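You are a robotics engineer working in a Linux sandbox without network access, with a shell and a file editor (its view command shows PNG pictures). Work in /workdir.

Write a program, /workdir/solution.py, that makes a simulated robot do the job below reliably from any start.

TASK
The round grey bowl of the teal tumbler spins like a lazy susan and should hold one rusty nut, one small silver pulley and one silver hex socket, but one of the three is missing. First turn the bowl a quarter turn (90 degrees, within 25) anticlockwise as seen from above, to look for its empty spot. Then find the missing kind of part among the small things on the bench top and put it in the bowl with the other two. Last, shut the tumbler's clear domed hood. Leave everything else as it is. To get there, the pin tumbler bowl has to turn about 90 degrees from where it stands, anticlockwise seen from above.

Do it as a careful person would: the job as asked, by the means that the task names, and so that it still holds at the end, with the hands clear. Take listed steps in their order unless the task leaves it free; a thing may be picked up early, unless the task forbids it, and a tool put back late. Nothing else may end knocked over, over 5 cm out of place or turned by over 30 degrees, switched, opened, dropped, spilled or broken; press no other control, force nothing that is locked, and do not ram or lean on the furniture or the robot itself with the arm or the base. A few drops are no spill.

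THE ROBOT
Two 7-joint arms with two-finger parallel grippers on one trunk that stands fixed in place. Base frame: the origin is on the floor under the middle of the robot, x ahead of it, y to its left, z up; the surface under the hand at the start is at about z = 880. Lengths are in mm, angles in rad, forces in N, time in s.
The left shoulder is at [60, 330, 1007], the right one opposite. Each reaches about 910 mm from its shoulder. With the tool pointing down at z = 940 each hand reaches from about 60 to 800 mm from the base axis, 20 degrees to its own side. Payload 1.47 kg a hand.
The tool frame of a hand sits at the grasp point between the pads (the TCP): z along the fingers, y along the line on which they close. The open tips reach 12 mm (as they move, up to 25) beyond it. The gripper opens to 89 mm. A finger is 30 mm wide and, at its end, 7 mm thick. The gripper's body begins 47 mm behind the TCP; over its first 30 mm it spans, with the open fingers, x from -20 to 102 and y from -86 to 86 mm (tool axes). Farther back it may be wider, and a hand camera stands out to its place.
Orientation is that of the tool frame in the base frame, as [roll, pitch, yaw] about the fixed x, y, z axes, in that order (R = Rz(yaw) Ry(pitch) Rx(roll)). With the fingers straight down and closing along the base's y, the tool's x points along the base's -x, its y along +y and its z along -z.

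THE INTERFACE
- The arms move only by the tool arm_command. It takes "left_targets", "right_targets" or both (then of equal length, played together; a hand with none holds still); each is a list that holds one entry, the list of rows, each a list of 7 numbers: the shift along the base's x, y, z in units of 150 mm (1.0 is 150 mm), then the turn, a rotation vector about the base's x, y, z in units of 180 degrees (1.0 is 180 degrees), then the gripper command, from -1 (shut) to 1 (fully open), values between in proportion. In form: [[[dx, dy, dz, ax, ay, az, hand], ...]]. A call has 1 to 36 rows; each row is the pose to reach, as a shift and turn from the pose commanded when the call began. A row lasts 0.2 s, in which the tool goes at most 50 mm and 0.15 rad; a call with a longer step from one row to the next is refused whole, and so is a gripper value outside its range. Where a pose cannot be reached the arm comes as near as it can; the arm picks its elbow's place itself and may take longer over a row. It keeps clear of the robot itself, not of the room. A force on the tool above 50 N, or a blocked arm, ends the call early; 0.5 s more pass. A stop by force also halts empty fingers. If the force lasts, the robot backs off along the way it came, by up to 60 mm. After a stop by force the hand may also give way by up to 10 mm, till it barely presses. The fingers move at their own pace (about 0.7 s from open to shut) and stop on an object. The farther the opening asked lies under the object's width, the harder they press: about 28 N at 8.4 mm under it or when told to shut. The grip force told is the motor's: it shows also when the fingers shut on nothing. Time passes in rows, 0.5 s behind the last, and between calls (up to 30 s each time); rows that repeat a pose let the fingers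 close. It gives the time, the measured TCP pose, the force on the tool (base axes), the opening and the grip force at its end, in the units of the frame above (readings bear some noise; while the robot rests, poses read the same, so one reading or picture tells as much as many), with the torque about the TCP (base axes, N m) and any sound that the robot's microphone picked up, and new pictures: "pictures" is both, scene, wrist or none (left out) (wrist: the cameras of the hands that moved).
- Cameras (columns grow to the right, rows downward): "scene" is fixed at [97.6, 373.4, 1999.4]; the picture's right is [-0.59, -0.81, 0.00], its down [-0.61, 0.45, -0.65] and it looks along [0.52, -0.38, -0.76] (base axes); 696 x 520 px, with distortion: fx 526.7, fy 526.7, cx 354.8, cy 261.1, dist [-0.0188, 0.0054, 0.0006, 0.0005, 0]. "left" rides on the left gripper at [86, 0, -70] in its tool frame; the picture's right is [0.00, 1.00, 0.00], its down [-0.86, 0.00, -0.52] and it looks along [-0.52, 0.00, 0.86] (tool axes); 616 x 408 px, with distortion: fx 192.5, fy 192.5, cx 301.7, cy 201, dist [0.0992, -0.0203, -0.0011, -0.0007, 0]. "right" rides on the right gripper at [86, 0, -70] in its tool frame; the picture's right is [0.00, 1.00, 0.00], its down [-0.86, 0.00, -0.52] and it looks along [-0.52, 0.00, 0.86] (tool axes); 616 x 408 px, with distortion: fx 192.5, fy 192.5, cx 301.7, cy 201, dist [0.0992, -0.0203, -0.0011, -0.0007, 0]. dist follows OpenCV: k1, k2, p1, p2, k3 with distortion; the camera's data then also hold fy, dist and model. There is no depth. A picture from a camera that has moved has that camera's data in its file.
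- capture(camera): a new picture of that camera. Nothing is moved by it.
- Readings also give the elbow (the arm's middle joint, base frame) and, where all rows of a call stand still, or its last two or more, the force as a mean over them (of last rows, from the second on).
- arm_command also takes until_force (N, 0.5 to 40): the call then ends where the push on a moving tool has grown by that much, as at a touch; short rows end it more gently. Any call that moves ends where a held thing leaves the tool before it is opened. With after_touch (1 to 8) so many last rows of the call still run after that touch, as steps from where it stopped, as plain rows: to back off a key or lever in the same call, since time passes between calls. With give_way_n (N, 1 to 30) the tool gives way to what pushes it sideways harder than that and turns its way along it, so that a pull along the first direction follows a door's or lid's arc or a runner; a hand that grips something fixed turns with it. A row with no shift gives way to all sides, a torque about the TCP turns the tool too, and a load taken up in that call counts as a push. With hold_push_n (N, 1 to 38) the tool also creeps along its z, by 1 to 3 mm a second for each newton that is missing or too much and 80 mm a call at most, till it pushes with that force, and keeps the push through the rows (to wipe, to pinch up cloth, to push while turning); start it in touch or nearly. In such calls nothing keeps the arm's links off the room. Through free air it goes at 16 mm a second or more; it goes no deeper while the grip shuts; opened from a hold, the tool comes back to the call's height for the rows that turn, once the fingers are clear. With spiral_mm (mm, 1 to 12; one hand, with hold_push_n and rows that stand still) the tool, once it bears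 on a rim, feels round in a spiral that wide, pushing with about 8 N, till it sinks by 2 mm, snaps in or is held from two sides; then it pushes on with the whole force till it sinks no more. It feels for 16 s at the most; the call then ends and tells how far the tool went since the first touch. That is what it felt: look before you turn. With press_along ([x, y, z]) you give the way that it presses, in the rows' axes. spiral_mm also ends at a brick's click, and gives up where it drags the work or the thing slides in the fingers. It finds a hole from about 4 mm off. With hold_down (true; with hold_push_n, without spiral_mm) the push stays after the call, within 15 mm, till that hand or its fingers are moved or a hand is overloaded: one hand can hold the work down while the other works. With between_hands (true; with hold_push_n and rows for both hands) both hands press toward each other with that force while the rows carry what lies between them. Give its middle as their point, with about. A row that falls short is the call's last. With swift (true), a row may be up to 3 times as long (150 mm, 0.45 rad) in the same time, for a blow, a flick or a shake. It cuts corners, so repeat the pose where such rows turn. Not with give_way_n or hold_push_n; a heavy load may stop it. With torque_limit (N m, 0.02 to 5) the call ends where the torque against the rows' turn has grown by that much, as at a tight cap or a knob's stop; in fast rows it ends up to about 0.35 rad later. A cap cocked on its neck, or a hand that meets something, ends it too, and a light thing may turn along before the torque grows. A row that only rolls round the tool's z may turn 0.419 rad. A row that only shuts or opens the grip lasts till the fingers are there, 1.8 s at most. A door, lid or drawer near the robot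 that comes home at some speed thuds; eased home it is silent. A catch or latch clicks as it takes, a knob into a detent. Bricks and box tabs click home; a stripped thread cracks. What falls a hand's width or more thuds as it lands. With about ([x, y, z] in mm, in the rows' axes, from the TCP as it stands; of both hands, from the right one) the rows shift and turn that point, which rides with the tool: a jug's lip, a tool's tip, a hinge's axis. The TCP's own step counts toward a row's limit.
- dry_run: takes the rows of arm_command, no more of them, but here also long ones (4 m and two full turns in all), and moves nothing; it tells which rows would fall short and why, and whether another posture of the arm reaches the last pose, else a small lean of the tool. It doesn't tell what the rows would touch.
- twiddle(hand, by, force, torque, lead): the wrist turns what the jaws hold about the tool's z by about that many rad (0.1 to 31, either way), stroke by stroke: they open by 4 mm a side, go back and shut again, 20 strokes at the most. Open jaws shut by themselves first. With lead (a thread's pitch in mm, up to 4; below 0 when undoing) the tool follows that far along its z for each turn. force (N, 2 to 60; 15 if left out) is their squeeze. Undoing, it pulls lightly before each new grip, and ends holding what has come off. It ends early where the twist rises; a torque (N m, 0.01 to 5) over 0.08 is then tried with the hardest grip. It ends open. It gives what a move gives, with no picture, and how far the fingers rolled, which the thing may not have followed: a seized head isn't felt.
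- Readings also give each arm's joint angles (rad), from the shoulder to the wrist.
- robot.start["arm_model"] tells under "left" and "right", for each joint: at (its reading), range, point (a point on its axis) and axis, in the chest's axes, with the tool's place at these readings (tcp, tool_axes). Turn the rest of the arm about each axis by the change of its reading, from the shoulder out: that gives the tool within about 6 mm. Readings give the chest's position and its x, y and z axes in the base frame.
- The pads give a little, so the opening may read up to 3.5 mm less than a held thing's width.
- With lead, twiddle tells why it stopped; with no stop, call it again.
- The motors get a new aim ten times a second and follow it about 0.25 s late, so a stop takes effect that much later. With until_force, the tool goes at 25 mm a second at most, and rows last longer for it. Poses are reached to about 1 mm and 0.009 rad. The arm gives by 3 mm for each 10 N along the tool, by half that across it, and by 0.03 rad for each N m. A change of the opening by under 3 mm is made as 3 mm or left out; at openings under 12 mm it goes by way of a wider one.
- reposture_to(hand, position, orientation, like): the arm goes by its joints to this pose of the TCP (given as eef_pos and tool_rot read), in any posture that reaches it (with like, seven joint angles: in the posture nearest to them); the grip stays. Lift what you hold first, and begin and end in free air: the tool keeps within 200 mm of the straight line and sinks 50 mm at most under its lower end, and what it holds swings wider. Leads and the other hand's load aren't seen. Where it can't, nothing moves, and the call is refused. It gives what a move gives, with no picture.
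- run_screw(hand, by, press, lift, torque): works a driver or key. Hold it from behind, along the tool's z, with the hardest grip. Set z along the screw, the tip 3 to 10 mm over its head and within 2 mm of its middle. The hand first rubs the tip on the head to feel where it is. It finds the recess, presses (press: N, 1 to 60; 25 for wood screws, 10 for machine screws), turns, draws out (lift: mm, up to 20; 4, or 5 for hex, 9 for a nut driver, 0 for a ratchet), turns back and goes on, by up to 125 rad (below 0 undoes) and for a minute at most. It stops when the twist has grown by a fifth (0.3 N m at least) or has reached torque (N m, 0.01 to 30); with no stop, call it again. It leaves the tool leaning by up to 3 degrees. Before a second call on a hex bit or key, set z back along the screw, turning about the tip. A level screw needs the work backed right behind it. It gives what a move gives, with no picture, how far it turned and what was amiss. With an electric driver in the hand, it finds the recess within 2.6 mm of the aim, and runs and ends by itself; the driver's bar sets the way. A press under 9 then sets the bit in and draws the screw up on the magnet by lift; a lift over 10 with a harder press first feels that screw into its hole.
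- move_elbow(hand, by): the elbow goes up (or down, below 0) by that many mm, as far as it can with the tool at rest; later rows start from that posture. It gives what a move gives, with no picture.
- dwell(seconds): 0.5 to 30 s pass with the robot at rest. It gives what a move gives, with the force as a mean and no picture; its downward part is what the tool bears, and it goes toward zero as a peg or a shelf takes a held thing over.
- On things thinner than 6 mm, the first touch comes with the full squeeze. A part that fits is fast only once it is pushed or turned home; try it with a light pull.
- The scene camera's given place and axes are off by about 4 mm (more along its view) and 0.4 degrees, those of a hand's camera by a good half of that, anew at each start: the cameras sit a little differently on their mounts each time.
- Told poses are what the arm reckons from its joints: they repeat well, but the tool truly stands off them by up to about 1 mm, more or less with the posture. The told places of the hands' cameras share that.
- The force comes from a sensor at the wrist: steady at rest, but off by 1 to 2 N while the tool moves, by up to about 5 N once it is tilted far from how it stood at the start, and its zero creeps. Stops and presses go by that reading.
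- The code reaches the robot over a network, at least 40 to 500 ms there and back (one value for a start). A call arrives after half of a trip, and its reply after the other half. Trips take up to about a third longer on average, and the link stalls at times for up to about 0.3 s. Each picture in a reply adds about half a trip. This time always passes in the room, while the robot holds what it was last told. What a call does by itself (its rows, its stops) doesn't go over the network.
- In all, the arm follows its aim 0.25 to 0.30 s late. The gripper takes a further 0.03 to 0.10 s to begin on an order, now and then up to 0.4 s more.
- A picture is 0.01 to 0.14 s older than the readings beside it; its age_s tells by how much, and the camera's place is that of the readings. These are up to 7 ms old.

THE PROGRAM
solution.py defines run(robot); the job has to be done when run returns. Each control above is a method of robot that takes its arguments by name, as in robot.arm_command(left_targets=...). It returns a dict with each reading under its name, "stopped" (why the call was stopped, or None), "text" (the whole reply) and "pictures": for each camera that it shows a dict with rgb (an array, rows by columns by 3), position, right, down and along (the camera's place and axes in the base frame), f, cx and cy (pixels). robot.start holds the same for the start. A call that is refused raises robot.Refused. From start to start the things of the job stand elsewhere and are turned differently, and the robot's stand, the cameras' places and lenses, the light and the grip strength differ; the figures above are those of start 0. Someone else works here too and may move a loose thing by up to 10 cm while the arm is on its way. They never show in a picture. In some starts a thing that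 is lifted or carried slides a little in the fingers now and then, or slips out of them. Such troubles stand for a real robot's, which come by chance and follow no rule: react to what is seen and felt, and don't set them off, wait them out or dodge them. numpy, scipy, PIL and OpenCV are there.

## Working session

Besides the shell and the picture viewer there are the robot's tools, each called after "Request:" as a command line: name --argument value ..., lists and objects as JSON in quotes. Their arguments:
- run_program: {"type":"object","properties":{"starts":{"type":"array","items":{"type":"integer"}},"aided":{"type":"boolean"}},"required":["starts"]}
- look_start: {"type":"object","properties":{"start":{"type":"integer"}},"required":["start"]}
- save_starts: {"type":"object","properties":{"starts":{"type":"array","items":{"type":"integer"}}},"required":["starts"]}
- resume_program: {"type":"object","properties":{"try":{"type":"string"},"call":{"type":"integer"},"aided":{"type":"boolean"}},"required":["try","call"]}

Start 0 reads:
time_s: 0.0
left_eef_pos: [327.0, 330.0, 1229.3]
left_tool_rot: [3.141, -0.002, 3.141]
left_wrist_force: [0.0, 0.0, 0.0]
left_ft_torque: [0.0, 0.0, 0.0]
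left_grip_width: 88.9
left_grasp_force: 0.0
left_joint angles: [1.52, -0.894, -0.571, 1.693, -0.539, 2.183, -2.335]
left_elbow: [78.1, 531.9, 1224.9]
right_eef_pos: [327.0, -330.5, 1229.5]
right_tool_rot: [-3.14, 0.0, 3.142]
right_wrist_force: [0.0, 0.0, 0.0]
right_ft_torque: [0.0, 0.0, 0.0]
right_grip_width: 88.9
right_grasp_force: 0.1
right_joint angles: [1.051, -0.7, -0.497, 1.73, -0.349, 2.025, -2.642]
right_elbow: [5.0, -476.0, 1261.0]
chest position: [0.0, 0.0, 1006.9]
chest axes: [[1.0, 0.0, 0.0], [0.0, 1.0, 0.0], [0.0, 0.0, 1.0]]
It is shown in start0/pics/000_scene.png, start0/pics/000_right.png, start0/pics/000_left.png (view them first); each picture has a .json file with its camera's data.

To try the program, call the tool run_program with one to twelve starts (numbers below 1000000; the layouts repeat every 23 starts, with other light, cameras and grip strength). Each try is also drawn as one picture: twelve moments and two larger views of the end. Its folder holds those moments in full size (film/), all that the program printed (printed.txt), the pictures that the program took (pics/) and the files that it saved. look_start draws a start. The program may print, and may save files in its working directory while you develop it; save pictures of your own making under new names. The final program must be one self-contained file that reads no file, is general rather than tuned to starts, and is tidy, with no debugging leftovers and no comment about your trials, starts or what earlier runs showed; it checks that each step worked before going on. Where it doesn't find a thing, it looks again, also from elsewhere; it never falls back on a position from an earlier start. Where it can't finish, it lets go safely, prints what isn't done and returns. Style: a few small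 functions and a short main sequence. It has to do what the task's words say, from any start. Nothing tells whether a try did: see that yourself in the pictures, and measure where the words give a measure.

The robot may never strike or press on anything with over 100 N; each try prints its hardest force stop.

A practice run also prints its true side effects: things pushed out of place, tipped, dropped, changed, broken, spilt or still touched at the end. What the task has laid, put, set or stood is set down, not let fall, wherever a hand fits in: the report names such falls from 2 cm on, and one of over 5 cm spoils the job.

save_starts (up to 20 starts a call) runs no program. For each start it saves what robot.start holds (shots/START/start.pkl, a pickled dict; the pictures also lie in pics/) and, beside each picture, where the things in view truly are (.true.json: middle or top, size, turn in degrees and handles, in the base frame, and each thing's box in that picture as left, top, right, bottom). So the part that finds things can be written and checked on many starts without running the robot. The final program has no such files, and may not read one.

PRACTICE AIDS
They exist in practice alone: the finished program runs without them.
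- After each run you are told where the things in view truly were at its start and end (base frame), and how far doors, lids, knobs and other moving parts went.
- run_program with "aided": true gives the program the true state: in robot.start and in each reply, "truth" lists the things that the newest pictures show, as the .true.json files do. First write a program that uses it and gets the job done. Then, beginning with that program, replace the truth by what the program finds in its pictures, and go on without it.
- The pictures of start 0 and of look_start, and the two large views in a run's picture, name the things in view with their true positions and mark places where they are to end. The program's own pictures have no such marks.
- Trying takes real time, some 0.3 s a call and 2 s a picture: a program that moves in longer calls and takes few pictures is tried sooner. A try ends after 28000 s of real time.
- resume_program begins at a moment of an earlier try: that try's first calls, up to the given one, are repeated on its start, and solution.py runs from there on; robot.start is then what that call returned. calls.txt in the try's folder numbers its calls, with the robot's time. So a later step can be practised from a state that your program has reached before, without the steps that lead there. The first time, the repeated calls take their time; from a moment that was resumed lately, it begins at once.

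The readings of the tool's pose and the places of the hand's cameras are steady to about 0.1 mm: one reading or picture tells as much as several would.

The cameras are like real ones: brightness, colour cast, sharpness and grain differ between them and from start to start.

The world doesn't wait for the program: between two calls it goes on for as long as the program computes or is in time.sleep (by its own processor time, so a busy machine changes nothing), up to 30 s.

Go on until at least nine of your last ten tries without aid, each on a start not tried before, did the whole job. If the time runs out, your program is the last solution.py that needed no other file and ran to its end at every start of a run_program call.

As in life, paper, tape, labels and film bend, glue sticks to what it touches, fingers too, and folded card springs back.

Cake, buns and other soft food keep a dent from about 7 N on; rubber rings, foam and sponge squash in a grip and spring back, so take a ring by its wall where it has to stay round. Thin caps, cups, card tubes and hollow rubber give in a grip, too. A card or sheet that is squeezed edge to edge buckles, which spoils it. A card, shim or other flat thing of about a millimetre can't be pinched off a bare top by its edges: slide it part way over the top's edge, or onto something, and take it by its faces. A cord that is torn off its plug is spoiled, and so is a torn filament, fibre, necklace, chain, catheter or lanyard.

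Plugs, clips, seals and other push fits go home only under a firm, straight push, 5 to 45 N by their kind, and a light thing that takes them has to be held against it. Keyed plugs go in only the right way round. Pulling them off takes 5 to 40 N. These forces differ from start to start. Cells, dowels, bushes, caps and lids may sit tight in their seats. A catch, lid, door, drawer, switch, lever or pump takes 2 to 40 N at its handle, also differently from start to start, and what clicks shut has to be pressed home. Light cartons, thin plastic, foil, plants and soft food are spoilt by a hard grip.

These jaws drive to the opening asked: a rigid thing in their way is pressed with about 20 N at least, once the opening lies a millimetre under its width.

```bash
cd /workdir; ls -laR . | head -50; cat start0/pics/*.json; nproc; free -g; python -c "import sys,cv2,numpy,scipy;print(sys.version,cv2.__version__,numpy.__version__,scipy.__version__)"; pip list 2>/dev/null
```

```text
.:
total 16
drwxr-xr-x  4 agent agent 4096 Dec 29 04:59 .
drwxr-xr-x 22 root  root  4096 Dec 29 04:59 ..
drwxr-xr-x  2 agent agent 4096 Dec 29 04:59 pics
drwxr-xr-x  3 agent agent 4096 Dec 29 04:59 start0

./pics:
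total 8
drwxr-xr-x 2 agent agent 4096 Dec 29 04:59 .
drwxr-xr-x 4 agent agent 4096 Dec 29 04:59 ..

./start0:
total 12
drwxr-xr-x 3 agent agent 4096 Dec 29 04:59 .
drwxr-xr-x 4 agent agent 4096 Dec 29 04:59 ..
drwxr-xr-x 2 agent agent 4096 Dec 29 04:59 pics

./start0/pics:
total 1280
drwxr-xr-x 2 agent agent   4096 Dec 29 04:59 .
drwxr-xr-x 3 agent agent   4096 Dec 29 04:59 ..
-rw-r--r-- 1 agent agent    271 Jan  1  1970 000_left.json
-rw-r--r-- 1 agent agent 384617 Jan  1  1970 000_left.png
-rw-r--r-- 1 agent agent    273 Jan  1  1970 000_right.json
-rw-r--r-- 1 agent agent 321068 Jan  1  1970 000_right.png
-rw-r--r-- 1 agent agent    274 Jan  1  1970 000_scene.json
-rw-r--r-- 1 agent agent 577728 Jan  1  1970 000_scene.png
{"position": [241.7, 330.7, 1298.8], "right": [-0.0003, 1.0, -0.0005], "down": [0.856, 0.0006, 0.517], "along": [0.517, -0.0002, -0.856], "f": 192.5, "cx": 301.7, "cy": 201.0, "fy": 192.5, "dist": [0.0992, -0.0203, -0.0011, -0.0007, 0], "model": "radial", "age_s": 0.049}{"position": [241.2, -331.4, 1299.6], "right": [-0.0, 1.0, -0.0011], "down": [0.8557, 0.0006, 0.5174], "along": [0.5174, -0.0009, -0.8557], "f": 192.5, "cx": 301.7, "cy": 201.0, "fy": 192.5, "dist": [0.0992, -0.0203, -0.0011, -0.0007, 0], "model": "radial", "age_s": 0.043}{"position": [97.6, 373.4, 1999.4], "right": [-0.5913, -0.8065, 0.0], "down": [-0.6143, 0.4504, -0.6479], "along": [0.5226, -0.3831, -0.7617], "f": 526.7, "cx": 354.8, "cy": 261.1, "fy": 526.7, "dist": [-0.0188, 0.0054, 0.0006, 0.0005, 0], "model": "radial", "age_s": 0.024}2
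               total        used        free      shared  buff/cache   available
Mem:               3           0           3           0           0           3
Swap:              0           0           0
3.13.15 (main, Aug  5 2026, 12:25:43) [GCC 15.3.0] 4.12.0 2.3.5 1.16.1
```

View /workdir/start0/pics/000_scene.png

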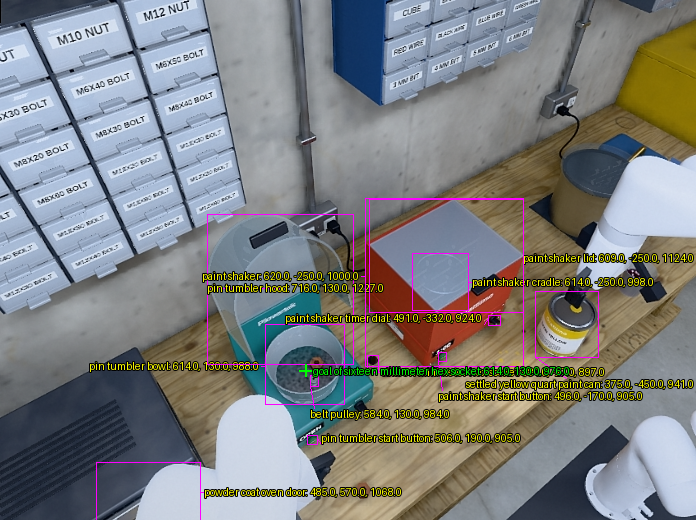

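View /workdir/start0/pics/000_right.png

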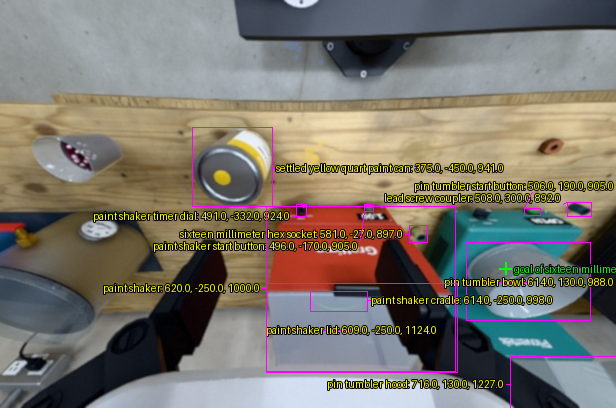

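View /workdir/start0/pics/000_left.png

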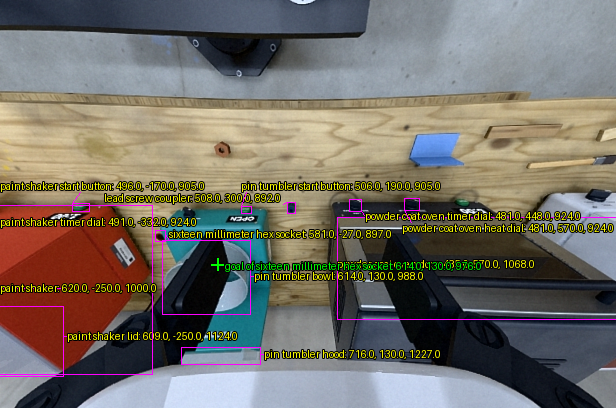

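Request:
save_starts --starts '[0,1,2,3,4,5,6,7,8,9,10,11,12,13,14,15,16,17,18,19]'

```text
shots/0: start.pkl, pics/000_scene.true.json, pics/000_right.true.json, pics/000_left.true.json
shots/1: start.pkl, pics/000_scene.true.json, pics/000_right.true.json, pics/000_left.true.json
shots/2: start.pkl, pics/000_scene.true.json, pics/000_right.true.json, pics/000_left.true.json
shots/3: start.pkl, pics/000_scene.true.json, pics/000_right.true.json, pics/000_left.true.json
shots/4: start.pkl, pics/000_scene.true.json, pics/000_right.true.json, pics/000_left.true.json
shots/5: start.pkl, pics/000_scene.true.json, pics/000_right.true.json, pics/000_left.true.json
shots/6: start.pkl, pics/000_scene.true.json, pics/000_right.true.json, pics/000_left.true.json
shots/7: start.pkl, pics/000_scene.true.json, pics/000_right.true.json, pics/000_left.true.json
shots/8: start.pkl, pics/000_scene.true.json, pics/000_right.true.json, pics/000_left.true.json
shots/9: start.pkl, pics/000_scene.true.json, pics/000_right.true.json, pics/000_left.true.json
shots/10: start.pkl, pics/000_scene.true.json, pics/000_right.true.json, pics/000_left.true.json
shots/11: start.pkl, pics/000_scene.true.json, pics/000_right.true.json, pics/000_left.true.json
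shots/12: start.pkl, pics/000_scene.true.json, pics/000_right.true.json, pics/000_left.true.json
shots/13: start.pkl, pics/000_scene.true.json, pics/000_right.true.json, pics/000_left.true.json
shots/14: start.pkl, pics/000_scene.true.json, pics/000_right.true.json, pics/000_left.true.json
shots/15: start.pkl, pics/000_scene.true.json, pics/000_right.true.json, pics/000_left.true.json
shots/16: start.pkl, pics/000_scene.true.json, pics/000_right.true.json, pics/000_left.true.json
shots/17: start.pkl, pics/000_scene.true.json, pics/000_right.true.json, pics/000_left.true.json
shots/18: start.pkl, pics/000_scene.true.json, pics/000_right.true.json, pics/000_left.true.json
shots/19: start.pkl, pics/000_scene.true.json, pics/000_right.true.json, pics/000_left.true.json
```

Request:
save_starts --starts '[20,21,22]'

```text
shots/20: start.pkl, pics/000_scene.true.json, pics/000_right.true.json, pics/000_left.true.json
shots/21: start.pkl, pics/000_scene.true.json, pics/000_right.true.json, pics/000_left.true.json
shots/22: start.pkl, pics/000_scene.true.json, pics/000_right.true.json, pics/000_left.true.json
```

```bash
cd /workdir; ls -R shots/0; cat shots/0/pics/*.true.json; python -c "
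import pickle
d=pickle.load(open('shots/0/start.pkl','rb'))
for k,v in d.items():
    if k=='pictures':
        for c,p in v.items(): print(c,{a:(b if a!='rgb' else b.shape) for a,b in p.items()})
    else: print(k,v)
"
```

```text
shots/0:
pics
start.pkl

shots/0/pics:
000_left.json
000_left.png
000_left.true.json
000_right.json
000_right.png
000_right.true.json
000_scene.json
000_scene.png
000_scene.true.json
{"time_s": 0.0, "things": [{"name": "pin tumbler bowl", "centre": [614.0, 130.0, 988.0], "moves": "turns", "axis": [0.0, 0.0, 1.0], "pivot": [614.0, 130.0, 970.0], "now": -0.0, "shut_open": [0.0, 360.0], "box": [162, 240, 250, 314]}, {"name": "sixteen millimeter hex socket", "centre": [581.0, -27.0, 897.0], "size": [25.0, 25.0, 34.0], "yaw": -98.0, "tilt": 0, "foot_top_z": [880.0, 914.0], "box": [155, 230, 165, 241]}, {"name": "pin tumbler bowl floor", "top": [614.0, 130.0, 976.0], "size": [80.0, 80.0], "yaw": -90.0}, {"name": "pin tumbler hood", "centre": [716.0, 130.0, 1227.0], "handles": [[685.0, 130.0, 1350.0]], "moves": "turns", "axis": [0.0, 1.0, 0.0], "pivot": [720.0, 130.0, 1101.0], "now": 110.0, "shut_open": [0.0, 110.0], "box": [181, 347, 260, 364]}, {"name": "paint shaker lid", "centre": [609.0, -250.0, 1124.0], "handles": [[488.0, -250.0, 1125.0]], "moves": "turns", "axis": [0.0, 1.0, 0.0], "pivot": [730.0, -250.0, 1127.0], "now": -0.0, "shut_open": [0.0, 110.0], "box": [-25, 306, 63, 376]}, {"name": "settled yellow quart paint can", "centre": [375.0, -450.0, 941.0], "size": [108.0, 108.0, 122.0], "yaw": -90.0, "tilt": 0, "foot_top_z": [880.0, 1002.0]}, {"name": "powder coat oven door", "centre": [485.0, 570.0, 1068.0], "handles": [[454.0, 570.0, 1138.0]], "moves": "turns", "axis": [0.0, -1.0, 0.0], "pivot": [482.0, 570.0, 968.0], "now": -0.0, "shut_open":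 [0.0, 85.0], "box": [337, 217, 626, 319]}, {"name": "paint shaker timer dial", "centre": [491.0, -332.0, 924.0], "handles": [[484.0, -332.0, 924.0]], "moves": "turns", "axis": [1.0, 0.0, 0.0], "pivot": [500.0, -332.0, 924.0], "now": 0.0, "shut_open": [0.0, 120.0], "box": [-22, 203, -1, 217]}, {"name": "powder coat oven timer dial", "centre": [481.0, 448.0, 924.0], "handles": [[474.0, 448.0, 924.0]], "moves": "turns", "axis": [1.0, 0.0, 0.0], "pivot": [490.0, 448.0, 924.0], "now": 0.0, "shut_open": [0.0, 120.0], "box": [349, 199, 361, 211]}, {"name": "paint shaker cradle", "centre": [614.0, -250.0, 998.0], "moves": "slides", "axis": [0.0, -1.0, 0.0], "now": -0.0, "shut_open": [-30.0, 30.0]}, {"name": "lead screw coupler", "centre": [508.0, 300.0, 892.0], "size": [19.0, 19.0, 25.0], "yaw": 90.0, "tilt": 0, "foot_top_z": [880.0, 905.0], "box": [287, 202, 295, 213]}, {"name": "pin tumbler start button", "centre": [506.0, 190.0, 905.0], "handles": [[503.0, 190.0, 905.0]], "moves": "slides", "axis": [1.0, 0.0, 0.0], "now": -0.0, "shut_open": [0.0, 3.0], "box": [241, 206, 251, 213]}, {"name": "paint shaker start button", "centre": [496.0, -170.0, 905.0], "handles": [[493.0, -170.0, 905.0]], "moves": "slides", "axis": [1.0, 0.0, 0.0], "now": -0.0, "shut_open": [0.0, 3.0], "box": [72, 203, 89, 211]}, {"name": "belt pulley", "centre": [584.0, 130.0, 984.0], "size": [18.0, 17.0, 16.0], "yaw": 90.0, "tilt": 0, "foot_top_z": [976.0, 992.0]}, {"name": "powder coat oven heat dial", "centre": [481.0, 570.0, 924.0], "handles": [[474.0, 570.0, 924.0]], "moves": "turns", "axis": [1.0, 0.0, 0.0], "pivot": [490.0, 570.0, 924.0], "now": 0.0, "shut_open": [0.0, 120.0], "box": [404, 198, 419, 210]}, {"name": "paint shaker", "centre": [620.0, -250.0, 1000.0], "size": [260.0, 240.0, 240.0], "yaw":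 -90.0, "tilt": 0, "foot_top_z": [880.0, 1120.0], "box": [-25, 205, 152, 374]}]}{"time_s": 0.0, "things": [{"name": "pin tumbler bowl", "centre": [614.0, 130.0, 988.0], "moves": "turns", "axis": [0.0, 0.0, 1.0], "pivot": [614.0, 130.0, 970.0], "now": -0.0, "shut_open": [0.0, 360.0], "box": [466, 242, 590, 320]}, {"name": "sixteen millimeter hex socket", "centre": [581.0, -27.0, 897.0], "size": [25.0, 25.0, 34.0], "yaw": -98.0, "tilt": 0, "foot_top_z": [880.0, 914.0], "box": [409, 225, 427, 242]}, {"name": "pin tumbler bowl floor", "top": [614.0, 130.0, 976.0], "size": [80.0, 80.0], "yaw": -90.0}, {"name": "pin tumbler hood", "centre": [716.0, 130.0, 1227.0], "handles": [[685.0, 130.0, 1350.0]], "moves": "turns", "axis": [0.0, 1.0, 0.0], "pivot": [720.0, 130.0, 1101.0], "now": 110.0, "shut_open": [0.0, 110.0], "box": [510, 356, 625, 416]}, {"name": "paint shaker lid", "centre": [609.0, -250.0, 1124.0], "handles": [[488.0, -250.0, 1125.0]], "moves": "turns", "axis": [0.0, 1.0, 0.0], "pivot": [730.0, -250.0, 1127.0], "now": -0.0, "shut_open": [0.0, 110.0], "box": [266, 283, 457, 372]}, {"name": "settled yellow quart paint can", "centre": [375.0, -450.0, 941.0], "size": [108.0, 108.0, 122.0], "yaw": -90.0, "tilt": 0, "foot_top_z": [880.0, 1002.0], "box": [192, 127, 272, 206]}, {"name": "powder coat oven door", "centre": [485.0, 570.0, 1068.0], "handles": [[454.0, 570.0, 1138.0]], "moves": "turns", "axis": [0.0, -1.0, 0.0], "pivot": [482.0, 570.0, 968.0], "now": -0.0, "shut_open": [0.0, 85.0]}, {"name": "paint shaker timer dial", "centre": [491.0, -332.0, 924.0], "handles": [[484.0, -332.0, 924.0]], "moves": "turns", "axis": [1.0, 0.0, 0.0], "pivot": [500.0, -332.0, 924.0], "now": 0.0, "shut_open": [0.0, 120.0], "box": [296, 204, 306, 216]}, {"name": "powder coat oven timer dial",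 "centre": [481.0, 448.0, 924.0], "handles": [[474.0, 448.0, 924.0]], "moves": "turns", "axis": [1.0, 0.0, 0.0], "pivot": [490.0, 448.0, 924.0], "now": 0.0, "shut_open": [0.0, 120.0]}, {"name": "paint shaker cradle", "centre": [614.0, -250.0, 998.0], "moves": "slides", "axis": [0.0, -1.0, 0.0], "now": -0.0, "shut_open": [-30.0, 30.0], "box": [310, 291, 367, 311]}, {"name": "lead screw coupler", "centre": [508.0, 300.0, 892.0], "size": [19.0, 19.0, 25.0], "yaw": 90.0, "tilt": 0, "foot_top_z": [880.0, 905.0], "box": [567, 202, 591, 216]}, {"name": "pin tumbler start button", "centre": [506.0, 190.0, 905.0], "handles": [[503.0, 190.0, 905.0]], "moves": "slides", "axis": [1.0, 0.0, 0.0], "now": -0.0, "shut_open": [0.0, 3.0], "box": [524, 208, 540, 215]}, {"name": "paint shaker start button", "centre": [496.0, -170.0, 905.0], "handles": [[493.0, -170.0, 905.0]], "moves": "slides", "axis": [1.0, 0.0, 0.0], "now": -0.0, "shut_open": [0.0, 3.0], "box": [364, 204, 373, 211]}, {"name": "belt pulley", "centre": [584.0, 130.0, 984.0], "size": [18.0, 17.0, 16.0], "yaw": 90.0, "tilt": 0, "foot_top_z": [976.0, 992.0]}, {"name": "powder coat oven heat dial", "centre": [481.0, 570.0, 924.0], "handles": [[474.0, 570.0, 924.0]], "moves": "turns", "axis": [1.0, 0.0, 0.0], "pivot": [490.0, 570.0, 924.0], "now": 0.0, "shut_open": [0.0, 120.0]}, {"name": "paint shaker", "centre": [620.0, -250.0, 1000.0], "size": [260.0, 240.0, 240.0], "yaw": -90.0, "tilt": 0, "foot_top_z": [880.0, 1120.0], "box": [266, 206, 455, 371]}]}{"time_s": 0.0, "things": [{"name": "pin tumbler bowl", "centre": [614.0, 130.0, 988.0], "moves": "turns", "axis": [0.0, 0.0, 1.0], "pivot": [614.0, 130.0, 970.0], "now": -0.0, "shut_open": [0.0, 360.0], "box": [265, 324, 344, 404]}, {"name": "sixteen millimeter hex socket", "centre":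 [581.0, -27.0, 897.0], "size": [25.0, 25.0, 34.0], "yaw": -98.0, "tilt": 0, "foot_top_z": [880.0, 914.0], "box": [367, 355, 378, 372]}, {"name": "pin tumbler bowl floor", "top": [614.0, 130.0, 976.0], "size": [80.0, 80.0], "yaw": -90.0}, {"name": "pin tumbler hood", "centre": [716.0, 130.0, 1227.0], "handles": [[685.0, 130.0, 1350.0]], "moves": "turns", "axis": [0.0, 1.0, 0.0], "pivot": [720.0, 130.0, 1101.0], "now": 110.0, "shut_open": [0.0, 110.0], "box": [207, 214, 353, 364]}, {"name": "paint shaker lid", "centre": [609.0, -250.0, 1124.0], "handles": [[488.0, -250.0, 1125.0]], "moves": "turns", "axis": [0.0, 1.0, 0.0], "pivot": [730.0, -250.0, 1127.0], "now": -0.0, "shut_open": [0.0, 110.0], "box": [369, 199, 523, 312]}, {"name": "settled yellow quart paint can", "centre": [375.0, -450.0, 941.0], "size": [108.0, 108.0, 122.0], "yaw": -90.0, "tilt": 0, "foot_top_z": [880.0, 1002.0], "box": [535, 291, 598, 357]}, {"name": "powder coat oven door", "centre": [485.0, 570.0, 1068.0], "handles": [[454.0, 570.0, 1138.0]], "moves": "turns", "axis": [0.0, -1.0, 0.0], "pivot": [482.0, 570.0, 968.0], "now": -0.0, "shut_open": [0.0, 85.0], "box": [96, 462, 200, 527]}, {"name": "paint shaker timer dial", "centre": [491.0, -332.0, 924.0], "handles": [[484.0, -332.0, 924.0]], "moves": "turns", "axis": [1.0, 0.0, 0.0], "pivot": [500.0, -332.0, 924.0], "now": 0.0, "shut_open": [0.0, 120.0], "box": [488, 315, 500, 325]}, {"name": "powder coat oven timer dial", "centre": [481.0, 448.0, 924.0], "handles": [[474.0, 448.0, 924.0]], "moves": "turns", "axis": [1.0, 0.0, 0.0], "pivot": [490.0, 448.0, 924.0], "now": 0.0, "shut_open": [0.0, 120.0]}, {"name": "paint shaker cradle", "centre": [614.0, -250.0, 998.0], "moves": "slides", "axis": [0.0, -1.0, 0.0], "now": -0.0, "shut_open": [-30.0, 30.0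], "box": [412, 253, 468, 310]}, {"name": "lead screw coupler", "centre": [508.0, 300.0, 892.0], "size": [19.0, 19.0, 25.0], "yaw": 90.0, "tilt": 0, "foot_top_z": [880.0, 905.0]}, {"name": "pin tumbler start button", "centre": [506.0, 190.0, 905.0], "handles": [[503.0, 190.0, 905.0]], "moves": "slides", "axis": [1.0, 0.0, 0.0], "now": -0.0, "shut_open": [0.0, 3.0], "box": [307, 435, 317, 444]}, {"name": "paint shaker start button", "centre": [496.0, -170.0, 905.0], "handles": [[493.0, -170.0, 905.0]], "moves": "slides", "axis": [1.0, 0.0, 0.0], "now": -0.0, "shut_open": [0.0, 3.0], "box": [438, 352, 446, 361]}, {"name": "belt pulley", "centre": [584.0, 130.0, 984.0], "size": [18.0, 17.0, 16.0], "yaw": 90.0, "tilt": 0, "foot_top_z": [976.0, 992.0], "box": [310, 375, 318, 386]}, {"name": "powder coat oven heat dial", "centre": [481.0, 570.0, 924.0], "handles": [[474.0, 570.0, 924.0]], "moves": "turns", "axis": [1.0, 0.0, 0.0], "pivot": [490.0, 570.0, 924.0], "now": 0.0, "shut_open": [0.0, 120.0]}, {"name": "paint shaker", "centre": [620.0, -250.0, 1000.0], "size": [260.0, 240.0, 240.0], "yaw": -90.0, "tilt": 0, "foot_top_z": [880.0, 1120.0], "box": [365, 198, 523, 366]}]}stopped None
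text time_s: 0.0
left_eef_pos: [327.0, 330.0, 1229.3]
left_tool_rot: [3.141, -0.002, 3.141]
left_wrist_force: [0.0, 0.0, 0.0]
left_ft_torque: [0.0, 0.0, 0.0]
left_grip_width: 88.9
left_grasp_force: 0.0
left_joint angles: [1.52, -0.894, -0.571, 1.693, -0.539, 2.183, -2.335]
left_elbow: [78.1, 531.9, 1224.9]
right_eef_pos: [327.0, -330.5, 1229.5]
right_tool_rot: [-3.14, 0.0, 3.142]
right_wrist_force: [0.0, 0.0, 0.0]
right_ft_torque: [0.0, 0.0, 0.0]
right_grip_width: 88.9
right_grasp_force: 0.1
right_joint angles: [1.051, -0.7, -0.497, 1.73, -0.349, 2.025, -2.642]
right_elbow: [5.0, -476.0, 1261.0]
chest position: [0.0, 0.0, 1006.9]
chest axes: [[1.0, 0.0, 0.0], [0.0, 1.0, 0.0], [0.0, 0.0, 1.0]]
time_s 0.0
left_eef_pos [327.0, 330.0, 1229.3]
left_tool_rot [3.141, -0.002, 3.141]
left_wrist_force [0.0, 0.0, 0.0]
left_ft_torque [0.0, 0.0, 0.0]
left_grip_width 88.9
left_grasp_force 0.0
left_joint angles [1.52, -0.894, -0.571, 1.693, -0.539, 2.183, -2.335]
left_elbow [78.1, 531.9, 1224.9]
right_eef_pos [327.0, -330.5, 1229.5]
right_tool_rot [-3.14, 0.0, 3.142]
right_wrist_force [0.0, 0.0, 0.0]
right_ft_torque [0.0, 0.0, 0.0]
right_grip_width 88.9
right_grasp_force 0.1
right_joint angles [1.051, -0.7, -0.497, 1.73, -0.349, 2.025, -2.642]
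right_elbow [5.0, -476.0, 1261.0]
chest position [0.0, 0.0, 1006.9]
chest axes [[1.0, 0.0, 0.0], [0.0, 1.0, 0.0], [0.0, 0.0, 1.0]]
scene {'position': array([  97.6,  373.4, 1999.4]), 'right': array([-0.5913, -0.8065,  0.    ]), 'down': array([-0.6143,  0.4504, -0.6479]), 'along': array([ 0.5226, -0.3831, -0.7617]), 'f': 526.7, 'cx': 354.8, 'cy': 261.1, 'fy': 526.7, 'dist': array([-0.0188,  0.0054,  0.0006,  0.0005,  0.    ]), 'model': 'radial', 'age_s': 0.024, 'rgb': (520, 696, 3)}
right {'position': array([ 241.2, -331.4, 1299.6]), 'right': array([-0.    ,  1.    , -0.0011]), 'down': array([8.557e-01, 6.000e-04, 5.174e-01]), 'along': array([ 0.5174, -0.0009, -0.8557]), 'f': 192.5, 'cx': 301.7, 'cy': 201.0, 'fy': 192.5, 'dist': array([ 0.0992, -0.0203, -0.0011, -0.0007,  0.    ]), 'model': 'radial', 'age_s': 0.043, 'rgb': (408, 616, 3)}
left {'position': array([ 241.7,  330.7, 1298.8]), 'right': array([-3.e-04,  1.e+00, -5.e-04]), 'down': array([8.56e-01, 6.00e-04, 5.17e-01]), 'along': array([ 5.17e-01, -2.00e-04, -8.56e-01]), 'f': 192.5, 'cx': 301.7, 'cy': 201.0, 'fy': 192.5, 'dist': array([ 0.0992, -0.0203, -0.0011, -0.0007,  0.    ]), 'model': 'radial', 'age_s': 0.049, 'rgb': (408, 616, 3)}
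arm_model {'left': {'at': [1.52036, -0.89448, -0.57107, 1.69349, -0.53983, 2.18341, -2.33525], 'range': [[-3.05433, 3.05433], [-2.02458, 2.05949], [-3.05433, 3.05433], [-0.05236, 3.15905], [-3.05433, 3.05433], [-1.65806, 3.10669], [-3.05433, 3.05433]], 'point': [[60.0, 330.0, 0.0], [60.0, 330.0, 0.0], [48.5, 558.2, 183.4], [78.2, 532.0, 217.8], [274.7, 385.0, 469.0], [274.7, 385.0, 469.0], [327.2, 330.1, 372.0]], 'axis': [[0.0, 0.0, -1.0], [0.9987, 0.0505, 0.0], [0.0394, -0.7789, -0.6259], [0.8232, 0.3803, -0.4215], [-0.5669, 0.5903, -0.5746], [0.7217, 0.6922, -0.0009], [0.001, 0.0003, 1.0]], 'slides': [False, False, False, False, False, False, False], 'tcp': [327.1, 330.1, 222.2], 'tool_axes': [[-1.0, 0.0, 0.001], [0.0, 1.0, -0.0003], [-0.001, -0.0003, -1.0]]}, 'right': {'at': [1.05086, -0.69988, -0.49655, 1.72945, -0.34941, 2.02528, -2.64173], 'range': [[-3.05433, 3.05433], [-2.02458, 2.05949], [-3.05433, 3.05433], [-0.05236, 3.15905], [-3.05433, 3.05433], [-1.65806, 3.10669], [-3.05433, 3.05433]], 'point': [[60.0, -330.0, 0.0], [60.0, -330.0, 0.0], [-33.8, -493.8, 224.1], [5.5, -475.6, 253.9], [260.3, -366.5, 469.5], [260.3, -366.5, 469.5], [327.0, -330.2, 372.4]], 'axis': [[0.0, 0.0, 1.0], [-0.8678, 0.4968, 0.0], [-0.32, -0.559, 0.7649], [-0.582, 0.7531, 0.3069], [0.7888, 0.4309, 0.4384], [-0.4791, 0.8778, -0.0009], [-0.0002, -0.0011, -1.0]], 'slides': [False, False, False, False, False, False, False], 'tcp': [327.0, -330.4, 222.6], 'tool_axes': [[-1.0, 0.0003, 0.0002], [0.0003, 1.0, -0.0011], [-0.0002, -0.0011, -1.0]]}}
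```

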